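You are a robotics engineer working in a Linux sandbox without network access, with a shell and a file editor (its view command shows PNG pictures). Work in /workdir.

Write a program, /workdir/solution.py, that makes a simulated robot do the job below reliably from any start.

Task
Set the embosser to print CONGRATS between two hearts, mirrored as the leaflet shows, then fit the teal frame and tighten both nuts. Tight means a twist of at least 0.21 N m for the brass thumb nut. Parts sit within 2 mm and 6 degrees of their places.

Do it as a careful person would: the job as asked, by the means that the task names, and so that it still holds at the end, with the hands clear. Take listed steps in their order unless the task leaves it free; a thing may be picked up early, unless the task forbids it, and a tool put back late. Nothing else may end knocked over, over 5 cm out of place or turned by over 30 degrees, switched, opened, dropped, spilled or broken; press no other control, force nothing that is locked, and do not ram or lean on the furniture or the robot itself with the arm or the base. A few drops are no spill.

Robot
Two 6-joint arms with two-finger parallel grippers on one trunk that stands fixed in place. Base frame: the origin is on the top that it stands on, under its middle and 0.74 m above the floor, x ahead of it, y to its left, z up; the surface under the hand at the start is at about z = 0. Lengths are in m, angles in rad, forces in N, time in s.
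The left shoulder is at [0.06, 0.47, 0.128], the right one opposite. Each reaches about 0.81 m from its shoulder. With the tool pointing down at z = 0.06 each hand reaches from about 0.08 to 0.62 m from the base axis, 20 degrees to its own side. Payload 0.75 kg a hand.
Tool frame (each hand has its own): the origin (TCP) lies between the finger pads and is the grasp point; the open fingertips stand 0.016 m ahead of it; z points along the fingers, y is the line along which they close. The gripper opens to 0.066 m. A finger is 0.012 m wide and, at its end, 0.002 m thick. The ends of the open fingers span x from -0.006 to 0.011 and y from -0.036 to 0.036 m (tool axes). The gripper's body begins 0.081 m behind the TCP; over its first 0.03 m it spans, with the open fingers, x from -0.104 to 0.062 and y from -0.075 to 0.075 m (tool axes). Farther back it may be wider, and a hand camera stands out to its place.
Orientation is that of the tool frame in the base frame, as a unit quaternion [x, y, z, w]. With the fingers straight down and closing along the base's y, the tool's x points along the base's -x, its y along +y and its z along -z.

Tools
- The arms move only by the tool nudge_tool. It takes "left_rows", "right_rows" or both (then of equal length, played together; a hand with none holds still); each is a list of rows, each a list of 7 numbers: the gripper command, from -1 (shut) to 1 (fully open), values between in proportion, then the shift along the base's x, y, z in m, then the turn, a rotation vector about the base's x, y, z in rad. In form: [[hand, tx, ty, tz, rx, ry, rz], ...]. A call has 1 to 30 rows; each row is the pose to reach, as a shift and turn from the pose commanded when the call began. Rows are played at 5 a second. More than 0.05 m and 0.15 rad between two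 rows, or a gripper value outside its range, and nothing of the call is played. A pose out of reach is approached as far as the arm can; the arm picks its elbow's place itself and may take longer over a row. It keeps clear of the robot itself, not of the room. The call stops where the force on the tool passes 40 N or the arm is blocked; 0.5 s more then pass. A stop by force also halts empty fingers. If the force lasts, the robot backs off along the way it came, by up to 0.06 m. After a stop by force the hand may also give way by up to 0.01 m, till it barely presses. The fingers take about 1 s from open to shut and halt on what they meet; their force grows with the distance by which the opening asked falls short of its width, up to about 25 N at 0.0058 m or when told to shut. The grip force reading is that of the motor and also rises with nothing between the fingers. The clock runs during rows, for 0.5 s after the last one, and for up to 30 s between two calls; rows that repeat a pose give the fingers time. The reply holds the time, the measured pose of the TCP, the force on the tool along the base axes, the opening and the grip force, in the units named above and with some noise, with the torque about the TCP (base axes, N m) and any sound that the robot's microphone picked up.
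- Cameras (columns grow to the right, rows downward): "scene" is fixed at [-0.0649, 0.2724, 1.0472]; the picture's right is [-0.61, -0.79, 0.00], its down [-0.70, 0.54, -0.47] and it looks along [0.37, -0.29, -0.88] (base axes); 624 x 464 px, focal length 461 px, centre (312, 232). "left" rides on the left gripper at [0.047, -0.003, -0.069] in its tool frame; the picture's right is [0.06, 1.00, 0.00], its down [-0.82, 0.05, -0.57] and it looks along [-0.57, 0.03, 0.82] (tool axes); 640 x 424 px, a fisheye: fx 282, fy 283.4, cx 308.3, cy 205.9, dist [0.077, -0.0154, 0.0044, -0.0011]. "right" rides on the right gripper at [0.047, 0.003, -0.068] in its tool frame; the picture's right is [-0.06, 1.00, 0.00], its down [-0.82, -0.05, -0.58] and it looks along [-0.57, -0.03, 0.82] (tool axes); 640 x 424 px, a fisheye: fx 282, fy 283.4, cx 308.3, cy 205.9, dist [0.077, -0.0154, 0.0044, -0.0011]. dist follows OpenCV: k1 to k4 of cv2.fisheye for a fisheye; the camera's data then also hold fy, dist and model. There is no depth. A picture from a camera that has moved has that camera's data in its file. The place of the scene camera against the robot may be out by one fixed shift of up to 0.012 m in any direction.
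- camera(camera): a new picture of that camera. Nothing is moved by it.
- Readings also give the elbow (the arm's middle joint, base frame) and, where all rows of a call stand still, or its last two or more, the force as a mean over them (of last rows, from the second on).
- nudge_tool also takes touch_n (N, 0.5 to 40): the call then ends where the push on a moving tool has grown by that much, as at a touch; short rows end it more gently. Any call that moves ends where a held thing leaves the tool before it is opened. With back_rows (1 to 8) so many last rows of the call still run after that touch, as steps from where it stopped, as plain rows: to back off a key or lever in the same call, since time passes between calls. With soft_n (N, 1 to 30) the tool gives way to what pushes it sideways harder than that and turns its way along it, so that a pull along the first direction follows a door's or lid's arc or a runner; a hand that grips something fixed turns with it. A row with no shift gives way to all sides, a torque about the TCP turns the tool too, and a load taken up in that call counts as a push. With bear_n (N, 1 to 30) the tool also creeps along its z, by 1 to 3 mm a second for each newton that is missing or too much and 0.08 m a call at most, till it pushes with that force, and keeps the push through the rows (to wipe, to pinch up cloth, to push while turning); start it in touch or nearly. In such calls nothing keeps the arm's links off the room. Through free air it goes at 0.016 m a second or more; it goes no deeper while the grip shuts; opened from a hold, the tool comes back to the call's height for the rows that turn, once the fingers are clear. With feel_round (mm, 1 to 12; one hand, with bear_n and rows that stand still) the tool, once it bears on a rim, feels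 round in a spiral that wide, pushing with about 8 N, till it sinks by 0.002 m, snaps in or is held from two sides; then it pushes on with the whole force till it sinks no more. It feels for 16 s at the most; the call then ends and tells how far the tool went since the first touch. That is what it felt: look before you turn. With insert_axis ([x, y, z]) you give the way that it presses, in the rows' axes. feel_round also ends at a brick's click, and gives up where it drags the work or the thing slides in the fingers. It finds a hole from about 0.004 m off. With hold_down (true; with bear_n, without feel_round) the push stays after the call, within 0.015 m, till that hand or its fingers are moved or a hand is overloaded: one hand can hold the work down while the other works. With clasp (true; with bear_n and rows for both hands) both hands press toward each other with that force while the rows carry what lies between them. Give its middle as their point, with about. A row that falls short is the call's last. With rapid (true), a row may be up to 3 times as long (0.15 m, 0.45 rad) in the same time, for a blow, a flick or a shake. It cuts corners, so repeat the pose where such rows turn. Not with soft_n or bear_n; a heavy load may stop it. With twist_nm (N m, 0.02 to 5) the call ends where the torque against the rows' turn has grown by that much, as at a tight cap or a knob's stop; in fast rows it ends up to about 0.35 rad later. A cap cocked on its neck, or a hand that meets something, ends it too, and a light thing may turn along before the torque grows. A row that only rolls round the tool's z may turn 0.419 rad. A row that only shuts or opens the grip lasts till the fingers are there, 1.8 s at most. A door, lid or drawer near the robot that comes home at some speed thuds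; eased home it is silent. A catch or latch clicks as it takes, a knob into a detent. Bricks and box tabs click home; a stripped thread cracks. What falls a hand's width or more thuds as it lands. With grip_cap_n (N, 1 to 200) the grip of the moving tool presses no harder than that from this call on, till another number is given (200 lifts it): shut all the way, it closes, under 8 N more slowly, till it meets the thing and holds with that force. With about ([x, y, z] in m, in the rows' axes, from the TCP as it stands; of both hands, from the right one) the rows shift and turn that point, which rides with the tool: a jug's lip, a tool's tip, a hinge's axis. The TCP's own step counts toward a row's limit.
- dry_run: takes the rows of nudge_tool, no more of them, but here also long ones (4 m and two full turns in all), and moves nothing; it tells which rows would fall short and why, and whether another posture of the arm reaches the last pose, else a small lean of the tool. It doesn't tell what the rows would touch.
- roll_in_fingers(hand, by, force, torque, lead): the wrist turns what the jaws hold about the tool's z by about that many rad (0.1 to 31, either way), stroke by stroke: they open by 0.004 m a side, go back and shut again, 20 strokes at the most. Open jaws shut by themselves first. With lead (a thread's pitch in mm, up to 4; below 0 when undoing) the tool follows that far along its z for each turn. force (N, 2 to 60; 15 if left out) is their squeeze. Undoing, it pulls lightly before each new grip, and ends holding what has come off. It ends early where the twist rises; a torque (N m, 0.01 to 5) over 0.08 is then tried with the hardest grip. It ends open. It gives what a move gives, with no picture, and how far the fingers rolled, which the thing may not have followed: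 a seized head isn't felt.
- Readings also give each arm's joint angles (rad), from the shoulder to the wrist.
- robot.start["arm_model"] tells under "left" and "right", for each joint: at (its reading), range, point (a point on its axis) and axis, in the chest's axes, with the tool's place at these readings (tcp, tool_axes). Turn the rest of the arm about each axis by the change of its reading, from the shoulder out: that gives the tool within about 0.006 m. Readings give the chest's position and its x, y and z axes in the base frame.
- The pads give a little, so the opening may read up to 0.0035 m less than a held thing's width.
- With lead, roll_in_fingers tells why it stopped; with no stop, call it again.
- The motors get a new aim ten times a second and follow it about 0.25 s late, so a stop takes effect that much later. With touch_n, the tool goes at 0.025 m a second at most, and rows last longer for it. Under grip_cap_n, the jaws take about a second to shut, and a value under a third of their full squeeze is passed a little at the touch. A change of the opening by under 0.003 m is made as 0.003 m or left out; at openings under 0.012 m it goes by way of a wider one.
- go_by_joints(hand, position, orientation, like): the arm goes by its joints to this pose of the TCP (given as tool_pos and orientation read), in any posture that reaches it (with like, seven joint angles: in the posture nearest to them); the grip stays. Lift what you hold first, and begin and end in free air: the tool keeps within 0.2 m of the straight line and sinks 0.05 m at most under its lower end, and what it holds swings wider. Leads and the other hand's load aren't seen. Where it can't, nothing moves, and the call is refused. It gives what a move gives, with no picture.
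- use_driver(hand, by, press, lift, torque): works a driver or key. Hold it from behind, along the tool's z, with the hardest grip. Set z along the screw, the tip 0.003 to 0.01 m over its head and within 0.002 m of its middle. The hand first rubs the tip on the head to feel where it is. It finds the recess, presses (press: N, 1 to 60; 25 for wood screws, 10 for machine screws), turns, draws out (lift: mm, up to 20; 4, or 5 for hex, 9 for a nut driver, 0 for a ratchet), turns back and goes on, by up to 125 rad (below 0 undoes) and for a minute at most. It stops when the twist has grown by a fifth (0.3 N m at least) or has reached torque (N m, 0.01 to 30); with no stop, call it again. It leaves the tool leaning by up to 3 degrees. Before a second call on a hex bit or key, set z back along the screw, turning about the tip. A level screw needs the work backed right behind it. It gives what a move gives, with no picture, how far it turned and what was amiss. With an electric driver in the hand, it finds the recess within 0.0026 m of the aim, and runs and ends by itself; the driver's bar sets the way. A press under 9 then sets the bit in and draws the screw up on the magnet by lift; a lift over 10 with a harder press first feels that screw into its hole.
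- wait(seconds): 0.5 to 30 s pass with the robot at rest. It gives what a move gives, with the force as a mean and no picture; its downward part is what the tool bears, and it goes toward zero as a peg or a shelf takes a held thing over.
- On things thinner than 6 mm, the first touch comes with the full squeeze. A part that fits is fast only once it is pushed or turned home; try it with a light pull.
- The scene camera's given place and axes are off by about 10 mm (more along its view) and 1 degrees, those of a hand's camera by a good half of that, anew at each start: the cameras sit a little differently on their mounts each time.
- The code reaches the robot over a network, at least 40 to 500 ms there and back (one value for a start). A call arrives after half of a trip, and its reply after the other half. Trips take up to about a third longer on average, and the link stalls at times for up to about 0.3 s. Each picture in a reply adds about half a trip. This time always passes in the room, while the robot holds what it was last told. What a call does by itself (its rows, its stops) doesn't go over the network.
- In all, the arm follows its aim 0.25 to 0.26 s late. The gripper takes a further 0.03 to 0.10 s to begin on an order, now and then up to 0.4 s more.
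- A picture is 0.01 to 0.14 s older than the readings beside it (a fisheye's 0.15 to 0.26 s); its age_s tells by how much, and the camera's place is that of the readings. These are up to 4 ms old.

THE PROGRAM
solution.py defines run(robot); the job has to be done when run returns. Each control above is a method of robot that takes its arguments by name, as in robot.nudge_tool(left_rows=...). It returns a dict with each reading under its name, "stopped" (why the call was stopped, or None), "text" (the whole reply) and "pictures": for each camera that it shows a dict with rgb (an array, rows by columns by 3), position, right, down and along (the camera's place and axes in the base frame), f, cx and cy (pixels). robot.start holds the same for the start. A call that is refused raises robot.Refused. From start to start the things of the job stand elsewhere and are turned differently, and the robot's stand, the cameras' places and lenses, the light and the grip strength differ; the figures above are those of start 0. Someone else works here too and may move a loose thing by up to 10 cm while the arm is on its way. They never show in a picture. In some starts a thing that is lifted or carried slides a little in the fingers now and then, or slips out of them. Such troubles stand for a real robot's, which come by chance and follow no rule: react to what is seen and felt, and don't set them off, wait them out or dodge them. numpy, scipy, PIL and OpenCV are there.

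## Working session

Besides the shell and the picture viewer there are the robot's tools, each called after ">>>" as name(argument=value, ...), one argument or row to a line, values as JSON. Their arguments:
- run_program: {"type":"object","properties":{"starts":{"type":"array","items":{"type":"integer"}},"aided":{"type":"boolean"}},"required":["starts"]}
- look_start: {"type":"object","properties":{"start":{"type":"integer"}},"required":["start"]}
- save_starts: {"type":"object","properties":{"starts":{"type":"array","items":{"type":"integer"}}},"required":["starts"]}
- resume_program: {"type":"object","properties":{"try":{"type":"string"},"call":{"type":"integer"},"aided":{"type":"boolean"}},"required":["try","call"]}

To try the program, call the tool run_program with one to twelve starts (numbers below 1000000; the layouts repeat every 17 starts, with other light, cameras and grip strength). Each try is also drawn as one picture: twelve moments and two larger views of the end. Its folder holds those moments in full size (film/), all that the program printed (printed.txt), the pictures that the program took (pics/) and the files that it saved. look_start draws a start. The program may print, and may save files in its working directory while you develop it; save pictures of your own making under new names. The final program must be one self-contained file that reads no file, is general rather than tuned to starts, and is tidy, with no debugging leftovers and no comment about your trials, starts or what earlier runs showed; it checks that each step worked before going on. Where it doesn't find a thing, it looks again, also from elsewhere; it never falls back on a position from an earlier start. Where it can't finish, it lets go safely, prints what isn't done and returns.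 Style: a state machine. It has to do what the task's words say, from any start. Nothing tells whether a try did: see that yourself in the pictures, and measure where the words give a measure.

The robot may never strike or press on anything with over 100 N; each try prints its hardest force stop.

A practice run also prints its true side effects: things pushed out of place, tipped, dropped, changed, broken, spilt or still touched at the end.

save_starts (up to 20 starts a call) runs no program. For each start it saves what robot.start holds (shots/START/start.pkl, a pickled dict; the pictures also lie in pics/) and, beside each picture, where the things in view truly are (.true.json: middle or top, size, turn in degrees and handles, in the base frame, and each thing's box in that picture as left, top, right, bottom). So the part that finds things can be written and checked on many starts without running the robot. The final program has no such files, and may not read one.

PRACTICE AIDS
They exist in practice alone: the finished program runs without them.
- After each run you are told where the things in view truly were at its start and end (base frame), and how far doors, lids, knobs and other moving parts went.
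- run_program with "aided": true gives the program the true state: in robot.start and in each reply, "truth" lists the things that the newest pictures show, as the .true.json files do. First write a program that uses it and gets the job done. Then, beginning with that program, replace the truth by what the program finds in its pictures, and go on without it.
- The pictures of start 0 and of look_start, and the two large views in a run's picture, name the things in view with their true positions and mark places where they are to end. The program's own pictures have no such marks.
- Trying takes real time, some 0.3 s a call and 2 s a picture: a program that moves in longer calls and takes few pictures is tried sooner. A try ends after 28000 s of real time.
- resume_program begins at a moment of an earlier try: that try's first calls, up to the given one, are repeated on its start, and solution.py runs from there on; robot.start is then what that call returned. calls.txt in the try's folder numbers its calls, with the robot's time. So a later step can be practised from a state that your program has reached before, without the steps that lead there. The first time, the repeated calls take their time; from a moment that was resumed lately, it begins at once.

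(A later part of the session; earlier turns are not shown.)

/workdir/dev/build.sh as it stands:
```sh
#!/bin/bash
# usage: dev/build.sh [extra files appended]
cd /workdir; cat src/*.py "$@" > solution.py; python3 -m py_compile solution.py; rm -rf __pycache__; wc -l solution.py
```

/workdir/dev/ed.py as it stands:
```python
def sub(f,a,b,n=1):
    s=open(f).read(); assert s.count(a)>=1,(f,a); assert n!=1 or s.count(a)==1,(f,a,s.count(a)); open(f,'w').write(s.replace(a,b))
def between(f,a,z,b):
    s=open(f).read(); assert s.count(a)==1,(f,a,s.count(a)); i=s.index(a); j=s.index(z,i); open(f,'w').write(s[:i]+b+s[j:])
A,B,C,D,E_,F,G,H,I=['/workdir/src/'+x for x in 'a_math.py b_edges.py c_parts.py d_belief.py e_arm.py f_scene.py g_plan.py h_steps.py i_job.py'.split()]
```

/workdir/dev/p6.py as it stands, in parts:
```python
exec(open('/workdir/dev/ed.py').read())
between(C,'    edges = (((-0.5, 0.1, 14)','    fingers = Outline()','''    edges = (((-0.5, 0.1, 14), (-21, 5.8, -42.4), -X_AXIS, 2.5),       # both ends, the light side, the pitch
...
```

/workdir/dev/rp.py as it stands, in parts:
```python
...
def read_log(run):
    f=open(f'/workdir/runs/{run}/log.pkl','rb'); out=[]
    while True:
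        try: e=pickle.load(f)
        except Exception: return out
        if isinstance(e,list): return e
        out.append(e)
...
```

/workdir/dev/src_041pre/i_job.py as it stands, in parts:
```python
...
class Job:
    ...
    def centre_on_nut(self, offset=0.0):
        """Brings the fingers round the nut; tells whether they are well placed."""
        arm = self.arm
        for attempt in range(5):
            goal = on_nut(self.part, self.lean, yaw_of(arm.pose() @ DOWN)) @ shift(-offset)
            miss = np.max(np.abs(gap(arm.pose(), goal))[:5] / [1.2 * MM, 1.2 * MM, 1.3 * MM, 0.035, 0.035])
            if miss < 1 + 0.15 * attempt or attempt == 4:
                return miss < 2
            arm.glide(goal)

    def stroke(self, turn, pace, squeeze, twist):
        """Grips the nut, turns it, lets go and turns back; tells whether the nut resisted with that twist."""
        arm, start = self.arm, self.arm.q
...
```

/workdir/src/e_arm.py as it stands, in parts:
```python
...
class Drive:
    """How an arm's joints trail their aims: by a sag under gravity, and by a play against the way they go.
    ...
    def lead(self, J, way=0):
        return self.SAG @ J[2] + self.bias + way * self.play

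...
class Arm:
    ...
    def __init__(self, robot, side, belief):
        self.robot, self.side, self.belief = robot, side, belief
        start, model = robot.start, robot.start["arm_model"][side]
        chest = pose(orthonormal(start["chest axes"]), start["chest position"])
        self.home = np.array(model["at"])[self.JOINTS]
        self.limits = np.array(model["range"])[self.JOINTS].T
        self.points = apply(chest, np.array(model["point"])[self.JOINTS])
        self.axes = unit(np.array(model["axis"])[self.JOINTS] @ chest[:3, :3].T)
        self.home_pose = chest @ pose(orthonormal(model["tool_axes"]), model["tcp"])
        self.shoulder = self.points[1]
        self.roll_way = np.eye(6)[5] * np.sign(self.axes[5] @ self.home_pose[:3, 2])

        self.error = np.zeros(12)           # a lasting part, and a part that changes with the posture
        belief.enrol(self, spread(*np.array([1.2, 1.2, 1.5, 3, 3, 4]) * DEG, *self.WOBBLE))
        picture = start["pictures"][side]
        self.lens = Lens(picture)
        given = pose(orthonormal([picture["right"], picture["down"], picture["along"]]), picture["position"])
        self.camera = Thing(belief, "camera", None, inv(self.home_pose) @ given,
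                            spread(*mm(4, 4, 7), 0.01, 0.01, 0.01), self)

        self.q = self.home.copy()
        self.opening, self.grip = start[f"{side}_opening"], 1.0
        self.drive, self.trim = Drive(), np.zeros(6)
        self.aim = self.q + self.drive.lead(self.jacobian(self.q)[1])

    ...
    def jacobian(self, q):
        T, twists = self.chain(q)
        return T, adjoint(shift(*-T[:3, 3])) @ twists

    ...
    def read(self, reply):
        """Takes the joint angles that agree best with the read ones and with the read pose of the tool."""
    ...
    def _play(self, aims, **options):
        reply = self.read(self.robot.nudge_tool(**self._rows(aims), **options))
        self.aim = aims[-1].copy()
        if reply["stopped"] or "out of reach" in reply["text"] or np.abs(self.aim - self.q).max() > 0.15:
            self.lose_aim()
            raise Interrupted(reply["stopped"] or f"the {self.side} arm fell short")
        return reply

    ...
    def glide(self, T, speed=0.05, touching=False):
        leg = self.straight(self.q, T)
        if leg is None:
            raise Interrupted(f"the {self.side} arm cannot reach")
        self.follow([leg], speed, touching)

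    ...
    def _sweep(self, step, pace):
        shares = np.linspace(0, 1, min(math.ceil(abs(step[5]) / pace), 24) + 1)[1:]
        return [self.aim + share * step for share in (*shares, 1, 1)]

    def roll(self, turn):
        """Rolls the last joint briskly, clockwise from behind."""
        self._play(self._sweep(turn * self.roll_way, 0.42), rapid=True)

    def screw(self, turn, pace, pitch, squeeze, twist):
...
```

```bash
cd /workdir; cat dev/strokes.py; cat dev/summ.py; grep -n "stroke" runs/037_start111/trace.txt | cut -c1-110 | head -80
```

```text
import sys,re,ast,math
for run in sys.argv[1:]:
    out=[];prev=None
    for l in open(f'/workdir/runs/{run}/trace.txt'):
        if re.match(r'\d+ t=\d+ (run_down|tighten)',l): out.append('\n  '+' '.join(l.split()[:1]+l.split()[2:])+':')
        if 'STOP' in l and out: out.append('STOP')
        m=re.match(r'\s+stroke (\d+) (\S+) (\S+) (\w+) \[(.*?)\] h (\S+) yaw (\S+) (\S+) (\[.*?\]) (\S+)',l)
        if m:
            at=[float(x) for x in m[5].split()]; p=ast.literal_eval(m[9]); y=float(m[10]); yaw=float(m[7])
            d=f"<{math.dist(p,prev[0])*1e3:.0f}mm,{y-prev[1]:.0f}°>" if prev and (math.dist(p,prev[0])>.0021 or abs(y-prev[1])>1) else ''
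            out.append(f"{'' if not prev else (prev[2]-yaw+20)%360-20:.0f}{'*' if m[4]=='True' else ''}{d}" if prev else '.'); prev=(p,y,yaw)
    print(run,*out)
import sys,re,glob,collections
for run in sorted(glob.glob(f'/workdir/runs/{sys.argv[1]}_*')):
    L=open(run+'/trace.txt').read().split('\n'); c=collections.Counter(); cur=None; pics=0; seats=[]; tight=[]; downs=[]
    blocks=[]
    for l in L:
        m=re.match(r'(\d+) t=(\d+) (\w+) (.*) (\w+)$',l)
        if m: blocks.append([m[3],m[4],m[5],[]]); c[m[3]]+=1
        elif blocks: blocks[-1][3].append(l)
    seats=''.join(str(min(sum(' pic ' in l for l in b[3]),9)) for b in blocks if b[0]=='seat')
    turns=max([sum(' turn ' in l for l in b[3]) for b in blocks if b[0]=='seat'] or [0])
    tight=[(b[2][0],sum('stroke' in l for l in b[3])) for b in blocks if b[0]=='tighten']
    downs=[sum('stroke' in l for l in b[3]) for b in blocks if b[0]=='run_down']
    print(run.split('_')[-1],'find',c['find_rail'],'search',c['search'],'appr',c['approach'],'grasp',c['grasp'],'relay',c['relay'],'seatpics',seats,'maxturns',turns,'down',downs,'tight',tight,'stops',[l.strip()[5:45] for l in L if 'STOP' in l])
298:   stroke 333 3.0 0.1 False [-0.1  0.1 19.3] h 5.72
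300:   stroke 338 3.0 0.1 False [ 0.4 -0.4 21.3] h 5.21
302:   stroke 343 3.0 0.1 False [ 0.3  0.3 19.9] h 4.70
304:   stroke 348 3.0 0.1 False [ 0.8 -0.4 19.9] h 4.21
306:   stroke 352 3.0 0.1 False [-1.   0.2 21.3] h 3.75
308:   stroke 357 3.0 0.1 False [-0.4 -0.4 19.7] h 3.29
310:   stroke 361 3.0 0.1 False [ 1.1 -0.5 19.3] h 2.80
312:   stroke 366 3.0 0.1 False [ 0.4 -0.8 20.6] h 2.28
314:   stroke 370 3.0 0.1 False [-0.7 -0.4 20.7] h 1.84
316:   stroke 376 3.0 0.1 False [-0.4  0.8 20.1] h 1.33
318:   stroke 380 3.0 0.1 False [ 0.5 -1.  20.6] h 0.74
320:   stroke 384 2.2 0.1 False [ 0.1 -0.4 21. ] h 0.43
322:   stroke 388 2.2 0.1 False [ 0.4 -0.5 21.2] h -0.06
324:   stroke 392 2.2 0.1 True [ 0.5 -0.1 21.3] h -0.14
327:   stroke 397 0.6 0.4 False [ 2.7  0.9 19. ] h -0.15
329:   stroke 402 0.6 0.4 False [ 2.1  0.  21.1] h -0.14
331:   stroke 408 0.6 0.4 False [ 1.4  1.  19.7] h -0.17
333:   stroke 413 0.6 0.4 False [ 1.8  0.8 21.1] h -0.23
335:   stroke 419 0.6 0.4 False [ 1.9  0.5 20.8] h -0.28
337:   stroke 424 0.6 0.4 False [ 1.2  0.2 19.7] h -0.29
339:   stroke 430 0.6 0.4 False [ 2.2  0.  20.1] h -0.29
341:   stroke 436 0.6 0.28 False [ 1.6 -0.8 20.1] h -0.37
343:   stroke 441 0.6 0.28 False [ 2.  -1.2 20.9] h -0.41
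345:   stroke 447 0.6 0.26 False [ 2.1  0.  20.2] h -0.45
347:   stroke 452 0.6 0.26 False [ 1.9  0.4 20.1] h -0.40
349:   stroke 456 0.6 0.26 False [ 1.4 -0.9 19.6] h -0.39
351:   stroke 460 0.6 0.24 False [ 1.4 -0.9 19.5] h -0.44
353:   stroke 464 0.6 0.24 True [ 1.2 -1.  19.5] h -0.47
378:   stroke 495 3.0 0.1 False [ 0.4 -0.  21.8] h 4.81
380:   stroke 501 3.0 0.1 False [ 0.4 -0.2 20. ] h 4.19
382:   stroke 506 3.0 0.1 False [ 0.6 -0.1 20. ] h 3.64
384:   stroke 510 3.0 0.1 False [ 1.2 -0.6 20.3] h 3.13
386:   stroke 514 3.0 0.1 False [-0.2 -0.3 21.3] h 2.63
388:   stroke 520 3.0 0.1 False [-0.4 -0.2 19.9] h 2.07
390:   stroke 525 3.0 0.1 False [ 0.2  0.2 20.4] h 1.59
392:   stroke 530 3.0 0.1 False [ 0.8 -0.5 21.1] h 1.06
394:   stroke 536 2.2 0.1 False [-0.9  0.2 18.8] h 0.61
396:   stroke 541 2.2 0.1 False [-0.7 -0.4 19.5] h 0.18
398:   stroke 547 2.2 0.1 False [-0.3 -0.2 19.6] h -0.08
400:   stroke 552 2.2 0.1 False [-0.5 -1.1 19.6] h -0.35
402:   stroke 559 2.2 0.1 False [-0.8 -0.1 18.7] h -0.58
404:   stroke 565 2.2 0.1 False [-0.3 -0.6 18.9] h -0.92
406:   stroke 569 2.2 0.1 True [-0.3 -1.1 20.3] h -1.09
409:   stroke 575 0.6 0.4 False [ 1.6 -0.  19.2] h -1.26
411:   stroke 582 0.6 0.4 False [ 3.1  0.8 18.9] h -1.19
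413:   stroke 586 0.6 0.4 False [ 1.7 -0.3 21.4] h -1.21
415:   stroke 592 0.6 0.4 False [ 2.  -0.2 18.8] h -1.20
417:   stroke 600 0.6 0.4 False [ 1.5 -0.3 17.6] h -1.14
419:   stroke 605 0.6 0.4 False [ 2.5  0.3 19.7] h -1.18
421:   stroke 611 0.6 0.4 False [ 3.5 -0.4 21.4] h -1.22
423:   stroke 617 0.6 0.28 False [ 2.5 -0.4 20.8] h -1.21
425:   stroke 622 0.6 0.28 False [ 2.   1.  20.1] h -0.95
427:   stroke 627 0.6 0.26 False [ 2.1  0.3 19.4] h -1.23
429:   stroke 632 0.6 0.26 False [ 2.   1.2 20.6] h -1.10
431:   stroke 637 0.6 0.26 False [ 1.7 -1.1 19.9] h -1.25
433:   stroke 642 0.6 0.24 False [ 2.1 -0.4 19.5] h -1.10
435:   stroke 647 0.6 0.24 False [ 2.3 -0.6 20.1] h -1.20
437:   stroke 652 0.6 0.24 False [ 2.1  0.9 19.3] h -0.91
439:   stroke 657 0.6 0.24 False [ 2.7 -0.3 21.1] h -1.15
441:   stroke 662 0.6 0.22 False [ 2.9  1.1 20.5] h -0.92
443:   stroke 667 0.6 0.22 False [ 3.   0.8 20.6] h -1.19
445:   stroke 672 0.6 0.22 False [ 2.7  0.1 19.3] h -0.85
447:   stroke 677 0.6 0.22 False [ 2.5 -1.3 21.1] h -1.09
449:   stroke 683 0.6 0.22 False [ 0.7  1.3 19.5] h -0.81
451:   stroke 687 0.6 0.22 False [ 2.3 -0.5 20.6] h -0.77
456:   stroke 697 2.2 0.1 True [ 0.1  0.1 21.5] h -1.03
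459:   stroke 702 0.6 0.4 False [ 1.8  0.6 19. ] h -1.13
461:   stroke 709 0.6 0.4 False [ 2.5 -0.4 19.1] h -1.22
463:   stroke 714 0.6 0.4 False [ 2.3  0.8 19.2] h -1.33
465:   stroke 720 0.6 0.4 False [ 1.6  0.2 19. ] h -1.38
467:   stroke 725 0.6 0.4 False [ 1.9 -0.3 20.5] h -1.36
469:   stroke 731 0.6 0.4 False [ 2.4 -1.1 19. ] h -1.46
471:   stroke 737 0.6 0.4 False [ 2.3  0.3 18.8] h -1.43
473:   stroke 741 0.6 0.28 False [ 2.4  0.4 20.7] h -1.42
475:   stroke 746 0.6 0.28 False [ 2.2  1.1 18.8] h -1.50
477:   stroke 752 0.6 0.26 False [ 3.3 -0.2 20.2] h -1.48
479:   stroke 757 0.6 0.26 False [ 2.8 -0.4 19.6] h -1.42
481:   stroke 761 0.6 0.26 False [ 1.3 -1.  20.8] h -1.41
483:   stroke 766 0.6 0.24 False [ 3.1  0.3 20.7] h -1.42
485:   stroke 771 0.6 0.24 False [ 3.1  0.6 19.2] h -1.35
```

```bash
cd /workdir; ls runs/037_start111; cat runs/037_start111/printed.txt | cut -c1-300; for f in runs/037_start111/*.json runs/037_start111/*.txt; do echo $f $(wc -c < $f); done; python3 - <<'E'
exec(open('/workdir/dev/rp.py').read().split("if __name__")[0])
L=read_log('037_start111')
for n,(nm,k,r) in enumerate(L):
    if 'twist_nm' in k and k['twist_nm']>.15:
        side='left' if 'left_rows' in k else 'right'
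        print(n,side[0],k['twist_nm'],'before',L[n-1][2][side+'_torque'][2],'after',r[side+'_torque'][2],r[side+'_opening'],r[side+'_gripper_force'],bool(r['stopped']),end=' | ')
E
```

```text
calls.txt
ck
film
film.png
log.pkl
pics
printed.txt
solution.py
trace.txt
the right nut holds a twist of 0.24 N m
the left nut holds a twist of 0.22 N m
the job is done
errors [array([ 0.8,  0.3, -0.3, -2. , -0.3, -2.1]), array([-0.3,  0.2, -0.8,  0.9,  0.4,  3.5])] clock 1816.3
runs/037_start111/*.json
runs/037_start111/calls.txt 17714
runs/037_start111/printed.txt 206
runs/037_start111/trace.txt 33478
394 r 0.4 before 0.08 after 0.31 0.0266 20.6 False | 399 r 0.4 before -0.06 after 0.27 0.0264 20.9 False | 405 r 0.4 before -0.16 after 0.31 0.0264 20.8 False | 410 r 0.4 before -0.05 after 0.31 0.0264 20.6 False | 416 r 0.4 before -0.08 after 0.26 0.0264 21.0 False | 421 r 0.4 before -0.13 after 0.16 0.0264 21.3 False | 427 r 0.4 before -0.03 after 0.21 0.0264 21.1 False | 433 r 0.28 before -0.02 after 0.26 0.0264 20.9 False | 438 r 0.28 before 0.03 after 0.32 0.0266 20.5 False | 444 r 0.26 before -0.02 after 0.33 0.0264 20.4 False | 449 r 0.26 before 0.07 after 0.26 0.0266 20.9 False | bash: runs/037_start111/*.json: No such file or directory
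Traceback (most recent call last):
  File "<stdin>", line 6, in <module>
KeyError: 'right_torque'
```

```bash
cd /workdir; cat > dev/t82.py <<'E'
exec(open('/workdir/dev/rp.py').read().split("if __name__")[0])
for run in sys.argv[1:]:
    L=read_log(run); prev=None; o=[]; first=None
    for n,(nm,k,r) in enumerate(L):
        if 'twist_nm' in k:
            side='left' if 'left_rows' in k else 'right'
            p=np.array(L[n-1][2].get(side+'_tool_pos') or L[n-2][2][side+'_tool_pos'])*1e3
            if prev is None or np.linalg.norm(p-prev)>100: first=p; o.append(f'\n  {side} {p.round()} q3={r[side+"_joint angles"][3]:.2f}:')
            o.append('%s%.0f,%.0f'%('H' if k['twist_nm']>.15 else 's' if k['grip_cap_n']>20 else '',*(p-first)[:2])); prev=p
    print(run,*o)
E
python3 dev/t82.py 037_start10[2-8] 037_start11[01] 2>/dev/null || python3 dev/t82.py $(cd runs; ls -d 037_start10[2-8] 037_start11[0-2])
```

```text
037_start102 
  right [ 313. -268.   55.] q3=2.13: 0,0 -0,-0 -0,0 -0,1 -0,0 -0,-1 -1,-0 0,0 -0,1 2,1 2,1 -0,1 s0,1 s1,0 H1,1 H2,1 H2,3 H1,2 H-2,1 H-3,2 H-4,1 H-3,2 
  left [305.   7.  56.] q3=1.22: 0,0 -1,-1 -1,0 1,0 -0,-0 -0,-1 1,-1 -1,0 -0,-0 -0,-1 1,-2 s1,-1 s0,-1 s1,-1 H-0,-3 H-1,-4 H2,-3 H2,-3 H2,-2 H2,-2 H2,-1 H2,-2
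037_start103 
  right [ 288. -240.   58.] q3=2.11: 0,0 -1,-1 -1,-0 -1,-0 -2,-1 -0,0 -2,-1 -2,-1 -2,0 -2,0 -2,-1 -3,0 s-3,0 H-2,1 H-3,2 H-5,1 H-5,1 H-4,2 H-6,1 H-5,2 H-5,3 
  left [318.  45.  55.] q3=1.29: 0,0 0,-1 3,-2 3,-0 -4,1 -6,2 -7,2 -7,2 -8,3 s-8,3 s-8,3 s-9,3 s-8,2 s-11,3 s-11,3 H-10,1 H-11,1 H-10,1 H-10,1 H-10,0 H-9,-0 H-10,0 H-11,0
037_start104 
  right [ 380. -307.   56.] q3=1.94: 0,0 -0,-0 0,-0 0,-0 2,1 2,-0 2,1 1,-1 2,-0 2,-0 1,0 s1,0 s0,-0 s-2,-0 H0,3 H-1,2 H-3,3 H-2,2 H-4,2 H-3,2 H-6,2 H-4,3 H-6,3 
  right [430. -24.  55.] q3=0.62: 0,0 1,-1 -0,-1 -1,-2 0,-1 -1,-1 -1,-1 s-0,-1 s-1,-1 s-0,-1 s-3,-2 s-3,-1 s-4,-1 s-4,-1 s-4,0 s-2,-0 H-5,-4 H-4,-3 H2,-4 H2,-3 H-1,-3 H1,-4 H1,-3 H0,-3
037_start105 
  right [ 402. -270.   56.] q3=1.80: 0,0 -1,-0 0,0 0,-0 0,0 -1,-0 -1,-0 -0,0 -1,-0 0,-0 -2,1 s-1,0 s-2,-0 s-2,-0 H-3,1 H-4,1 H-5,1 H-8,1 H-9,1 H-11,2 H-13,2 H-13,2 
  left [399.  20.  55.] q3=0.80: 0,0 1,-1 -2,0 -2,-1 -2,-1 -2,-0 -4,0 -3,-0 -3,-1 -3,0 s-4,-1 s-3,-2 s-4,-1 s-4,-2 s-6,0 H-3,-3 H-4,-1 H-1,-2 H-1,-3 H-2,-2 H-2,-2 H-2,-2 H1,-2
037_start106
037_start107 
  right [ 347. -355.   57.] q3=2.16: 0,0 0,-0 0,-0 0,0 1,-0 0,-1 1,-0 1,-1 -0,0 -2,-0 -2,-1 -2,-1 s-2,-1 s-1,-1 s-2,-1 H-2,2 H-1,2 H-2,1 H-3,1 H-3,2 H-2,2 H-4,1 H-3,2 H-3,1 
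  right [338. -73.  57.] q3=1.39: 0,0 -2,0 -2,-0 -2,1 -1,-0 -1,2 s-1,1 s-0,1 s-2,2 s-2,-0 s-2,-0 s-2,0 s-3,0 s-3,-0 s-3,0 s-3,-0 H-4,-1 H-5,-1 H-3,1 H-4,-0 H-4,0 H-3,-1 H-4,0 H-3,-0 H-4,-1 H-4,-0
037_start108 
  right [ 408. -306.   55.] q3=1.87: 0,0 1,1 2,1 1,1 0,0 -1,-0 -1,-0 -0,1 -2,0 -2,0 -2,-0 s-1,1 s-1,0 s-3,0 H-3,3 H-1,3 H-2,1 H-1,1 H-2,2 H-2,1 H0,2 H1,3 
  right [415. -19.  51.] q3=0.64: 0,0 0,1 0,-0 -1,0 -4,-0 s-6,-0 s-9,-0 s-10,-1 s-14,-1 s-16,-2 s-20,-2 s-20,-2 s-21,-3 s-26,-3 s-28,-4 s-32,-4 H-35,-5 H-36,-5 H-38,-5 H-47,-6 H-47,-8 H-52,-9 H-62,-11 H-62,-11
037_start110 
  right [ 311. -282.   55.] q3=2.17: 0,0 0,-0 1,1 2,0 2,2 1,0 2,-0 1,-0 0,-0 1,0 0,-1 s0,0 s-2,-1 s-1,-1 H-2,2 H-3,1 H-3,1 H-3,1 H-4,1 H-4,1 H-3,2 H-4,1 
  left [298.   1.  62.] q3=1.15: 0,0 -0,-0 0,-0 0,-1 2,0 2,0 3,-0 2,-1 1,0 2,-0 2,-0 s1,-1 s2,-0 s2,-1 H2,-1 H4,-2 H4,-1 H11,-2 H11,-2 H8,-3 H10,-2 H10,-4
037_start111 
  right [ 323. -313.   55.] q3=2.18: 0,0 -1,1 1,1 0,1 1,-0 -0,-0 -0,1 -1,1 -2,-1 -2,-0 -3,1 s-4,0 s-4,1 s-4,0 H-2,2 H-3,2 H-2,1 H-2,2 H-3,2 H-4,1 H-4,2 H-5,2 H-5,2 H-5,2 H-6,2 H-8,2 H-8,2 H-8,1 
  left [314. -25.  56.] q3=0.88: 0,0 1,-0 -0,0 -1,0 -2,1 -2,1 -3,1 -4,1 s-5,2 s-7,2 s-14,2 s-19,3 s-24,3 s-26,3 s-31,4 H-31,2 H-32,0 H-31,2 H-31,2 H-31,2 H-30,0 H-29,-0 H-29,0 H-29,0 H-29,1 H-29,0 H-27,2 H-27,1 H-27,1 H-28,0 H-25,0 H-26,-0 H-26,-1 H-25,-0 H-24,0 H-27,1 H-25,0 s-26,3 H-25,0 H-24,1 H-23,-0 H-23,0 H-22,1 H-21,1 H-23,0 H-23,0 H-23,0 H-22,-0 H-22,0 H-22,2 H-23,-0 H-23,-0 H-20,0 H-23,1 H-21,2
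037_start112 
  right [ 368. -320.   56.] q3=2.02: 0,0 -1,-0 0,0 0,-0 0,-1 0,-0 0,0 -0,0 -1,-1 -2,-1 -1,1 -2,-1 s-4,-2 H-4,0 H-2,2 H-4,1 H-3,0 H-3,0 H-4,-0 H-4,1 H-4,1 
  left [349. -26.  56.] q3=0.61: 0,0 1,-1 1,-1 1,-1 1,-1 -2,0 0,-1 -1,-1 -2,0 s-1,-1 s-3,-1 s-4,-1 s-7,-1 s-6,0 s-5,-1 H-5,-2 H-6,-2 H-5,-1 H-6,-3 H-5,-2 H-5,-2 H-6,-3 H-5,-1
```

```bash
cd /workdir; cat > dev/t83.py <<'E'
exec(open('/workdir/dev/rp.py').read().split("if __name__")[0])
np.set_printoptions(precision=1)
run,a,b=sys.argv[1],int(sys.argv[2]),int(sys.argv[3]); L=read_log(run); side=sys.argv[4]; prev=None
for n in range(a,b):
    nm,k,r=L[n]
    if nm=='camera': continue
    p=np.array(r[side+'_tool_pos'])*1e3; q=np.array(r[side+'_joint angles'])*1e3
    kind='screw%s'%k['twist_nm'] if 'twist_nm' in k else 'roll' if k.get('rapid') else 'open' if 'grip_cap_n' in k else 'glide'
    if prev is not None: print(n,kind,p-prev[0],(q-prev[1])[[0,1,3,4,5]].round(),end='\n' if kind=='roll' else ' | ')
    prev=p,q
E
python3 dev/t83.py 037_start108 505 605 right | cut -c1-260; echo; python3 dev/t83.py 037_start111 528 572 left | cut -c1-260
```

```text
506 open [ 0.4 -0.7  0.2] [ 0.  0.  0. -3.  2.] | 507 roll [-1.2 -0.4  0.3] [0. 0. 0. 3. 3.]
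509 screw0.1 [-3.5  1.9  0.4] [ 7. -4.  5.  2.  0.] | 510 open [ 0.1 -0.1  0.3] [-2.  0.  0.  0.  2.] | 511 roll [1.1 0.2 3.3] [  0.   0. -10.  -2.   5.]
513 glide [-1.5 -1.7 -5. ] [  0.  -5.  24.   0. -14.] | 514 screw0.1 [-2.2  0.7 -0.3] [  2. -12.  23.   5. -14.] | 515 open [ 0.1 -1.4  2.3] [ 0.  1. -9. -5. 13.] | 516 roll [1.8 1.2 0.3] [  0.  -1.   2.   0. -11.]
518 glide [-0.9 -1.4 -1.7] [ 0. -4. 12.  0. -5.] | 519 screw0.1 [-4.1  0.4  0.8] [ 5. -9. 14.  0. -2.] | 520 open [0.6 0.8 2.4] [ 0.  0. -7.  0.  5.] | 521 roll [0.  0.8 0.2] [ 0.  0. -2.  4. -3.]
523 glide [-0.3 -1.6 -4. ] [  0.  -3.  19.  -4. -12.] | 524 screw0.1 [-2.7 -0.2  0. ] [ 4. -5. 13.  2. -2.] | 525 open [ 0.5 -0.1  0.4] [-2.  0.  0. -2.  0.] | 526 roll [1.6 0.5 1.7] [ 0. -2. -6. -2. -2.]
528 glide [-1.4 -1.4 -3.1] [ 0. -2. 14.  0. -7.] | 529 screw0.1 [-4.4  1.2  0.1] [ 7. -7. 13.  4. -1.] | 530 open [ 0.  -0.7  0.6] [ 0.  0. -2.  0.  5.] | 531 roll [ 0.3 -0.1  0.2] [ 0. -5.  9.  0. -9.]
533 screw0.1 [0.7 0.4 1.4] [ -2.   3. -11.   0.   7.] | 534 open [0.4 0.5 0.1] [ 0.  0.  0.  0. -3.] | 535 roll [0.5 1.  1.9] [ 0. -1. -5.  0.  0.]
537 glide [-1.1 -2.  -4.2] [ 0.  0. 17.  0. -7.] | 538 screw0.1 [-2.  -0.7 -0.2] [ 4. -9. 16. -4. -7.] | 539 open [-0.2 -0.4  0.4] [ 0.  0. -2.  0.  3.] | 540 roll [1.5 0.9 1.3] [-2. -2. -2.  2. -5.]
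542 glide [-0.6 -1.4 -2.4] [  0.  -5.  20.   0. -12.] | 543 screw0.1 [-4.2  1.4  1. ] [ 7. -2.  0.  0.  7.] | 544 open [-0.1 -0.2  0.5] [-2.  0. -2.  0.  3.] | 545 roll [0.8 0.9 0.4] [ 0. -1.  2.  0. -7.]
547 glide [-1.4 -1.8 -1.4] [ 0. -7. 17.  2. -7.] | 548 screw0.1 [-3.   0.4  0.1] [ 4. -6.  9.  2. -2.] | 549 open [ 1.3 -0.9  0. ] [-2.  0.  0.  0.  0.] | 550 roll [ 0.5 -0.4  1.7] [ 0.  0. -5. -2.  6.]
552 glide [-1.   0.2 -1.7] [  2.  -1.  10.   0. -11.] | 553 screw0.1 [-3.9 -0.1  0.1] [ 5. -7. 14. -2.  0.] | 554 open [0.2 0.2 0.7] [ 0.  0. -3.  0.  4.] | 555 roll [1.1 1.7 0.2] [  0.  -2.   1.   0. -13.]
557 glide [-1.4 -1.7 -1.6] [ 0. -7. 18.  0. -8.] | 558 screw0.1 [-1.5 -1.3  0.1] [ 2. -2.  3.  0.  7.] | 559 open [ 0.3  0.6 -0.7] [ 0.  0.  4.  0. -6.] | 560 roll [ 1.2 -1.7 -2.7] [  0.  -2.  12.  -9. -14.]
562 glide [-2.9 -0.4 -0.1] [  3. -15.  30.   0. -20.] | 563 glide [-0.2  1.7  4.9] [  2.   1. -21.   2.  19.] | 564 screw0.4 [ 1.   0.6 -0.2] [ -2.   9. -16.   0.  10.] | 565 open [-0.2 -0.1  0. ] [0. 0. 0. 2. 2.] | 566 roll [0.5 1.4 0. ] [ 0.  0.  0.  2. -9.]
568 glide [-1.5 -2.2 -2.9] [ 0.  0. 12.  0.  0.] | 569 screw0.4 [-5.2  0.5  1. ] [  7. -10.  14.   3.   0.] | 570 open [ 1.2 -0.9  0.3] [-1.  0.  0.  0.  0.] | 571 roll [1.3 0.1 0.3] [ 0.  0.  0. -3. -3.]
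573 screw0.4 [-0.2 -0.5  0.3] [-4. -2.  2.  3.  0.] | 574 open [ 1.4 -0.4  2.1] [ 0.  0. -7. -5.  7.] | 575 roll [0.2 0.7 0.2] [ 0. -2.  0.  2. -4.]
577 glide [-10.5  -0.9  -3.9] [ 16. -24.  59.  -2. -31.] | 578 screw0.4 [-4.7  0.6  0.9] [ 9. -7. 11. -2.  2.] | 579 open [0.1 0.1 0.2] [ 0.  0. -2.  0.  0.] | 580 roll [0.3 0.2 0.1] [ 0.  0.  2.  2. -2.]
582 glide [ 5.3 -2.2  0.4] [-13.   0.  -2.   0.  -7.] | 583 glide [-0.2  0.1  0.4] [0. 0. 0. 2. 2.] | 584 screw0.4 [ 1.7  0.4 -0.1] [-1.  3. -9. -2.  3.] | 585 open [-0.8 -1.8 -0.2] [ 0.  0.  0. -2.  9.] | 586 roll [-0.3  0.6 -1.1] [ 0.  0.  4.  4. -5.]
588 glide [-5.7 -0.5  0.3] [  8. -17.  33.   0. -20.] | 589 screw0.4 [-2.7  0.  -0.1] [ 4. -5.  7.  0.  0.] | 590 open [ 0.2 -0.2 -0.5] [ 0.  0.  5.  0. -5.] | 591 roll [0.  0.1 0.2] [ 0. -2.  0.  0. -2.]
593 glide [-8.2 -1.9  0. ] [ 10. -23.  44.   0. -19.] | 594 screw0.4 [-6.3  1.9  0.4] [13. -7. 10.  1.  0.] | 595 open [ 2.2 -0.6  0.2] [-6.  0.  0.  0. -3.] | 596 roll [-0.1 -0.5  0.3] [0. 0. 0. 0. 3.]
598 glide [ 4.2 -1.3  1.6] [-7. -2. -5. -1.  0.] | 599 glide [0.  0.6 0.4] [ 2.  2. -2.  0.  0.] | 600 glide [0.  0.1 0. ] [0. 0. 0. 0. 0.] | 601 glide [0.  0.1 0. ] [ 0.  0. -1.  0.  0.] | 602 screw0.28 [-0.3  0.8 -0.2] [ 2.  2. -2. -2.  2.] | 603 open [-0.2 

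529 roll [-1.   0.6 -1. ] [0. 1. 0. 2. 5.]
531 glide [-0.2  0.3  0. ] [0. 0. 0. 0. 2.] | 532 glide [ 0.1 -0.2  0.3] [0. 0. 0. 0. 0.] | 533 screw0.1 [-1.1 -1.1  0.1] [ 2.  2. -2.  0. -2.] | 534 open [ 0.1 -0.1  0.2] [ 0. -2.  0.  0. -1.] | 535 roll [ 1.  -0.5  0.8] [ 0.  0. -2. -2.  0.]
537 glide [-2.4  2.2 -1. ] [ 0. -8. 20.  4. -6.] | 538 screw0.1 [-3.9 -1.5  0.1] [ 9. -4.  6. -2. -5.] | 539 open [ 0.1 -0.2  0.1] [ 0. -2.  0.  0. -2.] | 540 roll [-1.2  0.7  0.6] [0. 0. 0. 5. 7.]
542 glide [-0.7  0.7 -1.9] [ 2. -3. 13. -5. -8.] | 543 glide [-0.6  0.   1. ] [ 1. -2.  1.  0.  0.] | 544 screw0.1 [-3.7 -0.9  0.2] [  9. -10.  18.  -3. -16.] | 545 open [-1.2  0.4  0.1] [0. 0. 0. 3. 5.] | 546 roll [-0.1  0.4  2. ] [-2.  0. -5.  0.  9.]
548 glide [-0.2  0.8 -2.6] [  0.  -6.  15.   0. -12.] | 549 screw0.1 [-2.6 -1.  -0.2] [  7.  -5.  13.  -3. -14.] | 550 open [-1.2  2.2  0.4] [ 0.  0.  0. -2. 14.] | 551 roll [-0.1 -0.7  2.2] [ 2. -2. -7.  2.  5.]
553 glide [-0.7  0.3 -4. ] [  0.   0.  14.   3. -16.] | 554 glide [-0.3 -0.2  0.1] [0. 0. 0. 2. 0.] | 555 glide [ 0.  -0.1  0.3] [0. 0. 0. 0. 0.] | 556 screw0.1 [-1.1 -1.5  0.2] [ 3.  0. -2. -2. -1.] | 557 open [-0.2  0.6  0.2] [0. 0. 0. 0. 3.] | 558 roll [ 0.
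560 glide [-1.2  1.4 -1.5] [ 0. -3. 11.  4. -4.] | 561 glide [-0.1  0.   0.1] [ 1. -2.  1.  0. -1.] | 562 screw0.1 [-4.2 -0.8  0.4] [  9.  -9.  14.  -6. -13.] | 563 open [ 0.2 -0.4  0.1] [ 0.  0.  2.  0. -1.] | 564 roll [-1.3  2.1  0.9] [ 0.  0. -2.  4. 14.]
566 screw0.1 [ 0.5 -0.3  0.4] [ 0. -3.  4. -4. -6.] | 567 open [-0.6  0.5  0.1] [ 0.  0. -2.  0.  6.] | 568 roll [ 0.3 -1.1 -4. ] [  0.   0.  16.   4. -27.]
570 glide [-0.2 -0.5  0.8] [ 0.  2. -9.  0.  7.] | 571 glide [ 0.  -0.6  1.2] [ 0.  3. -9.  2.  9.] | 
```

```bash
cd /workdir; cat > dev/t84.py <<'E'
exec(open('/workdir/dev/rp.py').read().split("if __name__")[0])
np.set_printoptions(precision=2)
D=[]
for run in sorted(glob.glob(sys.argv[1])):
    L=[e for e in read_log(os.path.basename(run)) if e[0]=='nudge_tool']
    idx=[n for n,(nm,k,r) in enumerate(L) if 'twist_nm' in k]
    for a,b in zip(idx,idx[1:]):
        side='left' if 'left_rows' in L[b][1] else 'right'
        if side+'_rows' not in L[a][1] or b-a>8 or L[a][2]['stopped'] or L[b][2]['stopped'] or b+2>=len(L): continue
        P=lambda n: np.array(L[n][2][side+'_tool_pos'])*1e3
        try:
            daim=sum((np.array(L[n][1][side+'_rows'][-1][1:4])*1e3 for n in range(a+3,b)),np.zeros(3))
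            D.append([*(daim-(P(b-1)-P(a+2))),*(P(b)-P(b-1)),*(P(b+2)-P(b-1)),L[b][1]['twist_nm']>.15,b-a-3,L[b][1]['grip_cap_n']>20,P(b)[1]>-150])
        except KeyError: pass
D=np.array(D); print(len(D))
for name,m in (('fast',D[:,11]==0),('slow',(D[:,11]==1)&(D[:,9]==0)),('hard R',(D[:,9]==1)&(D[:,12]==0)),('hard L',(D[:,9]==1)&(D[:,12]==1))):
    d=D[m]; X=np.c_[d[:,:3],np.ones(len(d))]
    print(name,len(d),'excess rms',np.sqrt((d[:,:3]**2).mean(0)),'screw move mean',d[:,3:6].mean(0),'sd',d[:,3:6].std(0),'| no glide:',(d[:,10]==0).sum(),d[d[:,10]==0][:,3:6].mean(0),d[d[:,10]==0][:,3:6].std(0))
    W=np.linalg.lstsq(X,d[:,3:6],rcond=None)[0]; print('   fit x',W[:,0],'y',W[:,1],'resid',(d[:,3:6]-X@W).std(0))
E
python3 dev/t84.py 'runs/037_*'
```

```text
333
fast 161 excess rms [2.22 1.7  5.92] screw move mean [-0.18 -0.47 -0.31] sd [0.9  1.06 1.14] | no glide: 42 [-0.27 -0.33 -0.25] [0.69 1.16 0.77]
   fit x [ 0.26 -0.05 -0.06 -0.15] y [-0.05  0.07  0.03 -0.48] resid [0.8  1.05 0.8 ]
slow 64 excess rms [1.97 1.17 4.84] screw move mean [-1.05 -0.09 -0.2 ] sd [1.59 1.   0.69] | no glide: 28 [-0.23 -0.   -0.14] [0.88 1.17 0.52]
   fit x [ 0.62 -0.04 -0.16 -0.31] y [ 0.04  0.19 -0.04  0.03] resid [1.07 0.96 0.63]
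hard R 42 excess rms [2.35 2.08 4.44] screw move mean [-0.28 -1.07  0.14] sd [1.82 2.06 0.86] | no glide: 8 [ 0.6  -0.66  0.05] [0.33 0.76 0.26]
   fit x [ 0.58  0.46 -0.31 -0.25] y [ 0.25  0.82 -0.26 -1.  ] resid [1.26 1.41 0.53]
hard L 66 excess rms [2.26 1.87 7.95] screw move mean [-0.85  0.49  0.37] sd [2.11 2.27 0.78] | no glide: 9 [-0.86 -0.08  0.48] [1.06 1.47 0.52]
   fit x [ 0.5  -0.28 -0.03 -0.81] y [0.07 0.56 0.15 0.22] resid [1.86 1.75 0.56]
```

```bash
cd /workdir; python3 - <<'E'
exec(open('dev/ed.py').read())
sub(E_,"""        self.drive, self.trim = Drive(), np.zeros(6)
""","""        self.drive, self.trim, self.at_rest = Drive(), np.zeros(6), np.zeros(6)
""")
sub(E_,'''        """Rolls the last joint briskly, clockwise from behind."""
        self._play(self._sweep(turn * self.roll_way, 0.42), rapid=True)
''','''        """Rolls the last joint briskly, clockwise from behind. That shakes the other joints to rest."""
        self._play(self._sweep(turn * self.roll_way, 0.42), rapid=True)
        self.at_rest = self.aim - self.q - self.drive.lead(self.jacobian(self.q)[1])

    def relax(self):
        """Takes the strain of the last move off the joints: shaken, they would creep on and drag the work along."""
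        aim = self.q + self.drive.lead(self.jacobian(self.q)[1]) + self.at_rest
        self._play([np.r_[aim[:5], self.aim[5]]] * 2)
''')
sub(I,"""            arm.glide(goal)

    def stroke""","""            arm.glide(goal)
            arm.relax()

    def stroke""")
E
dev/build.sh dev/rec.py
```

```text
2359 solution.py
```

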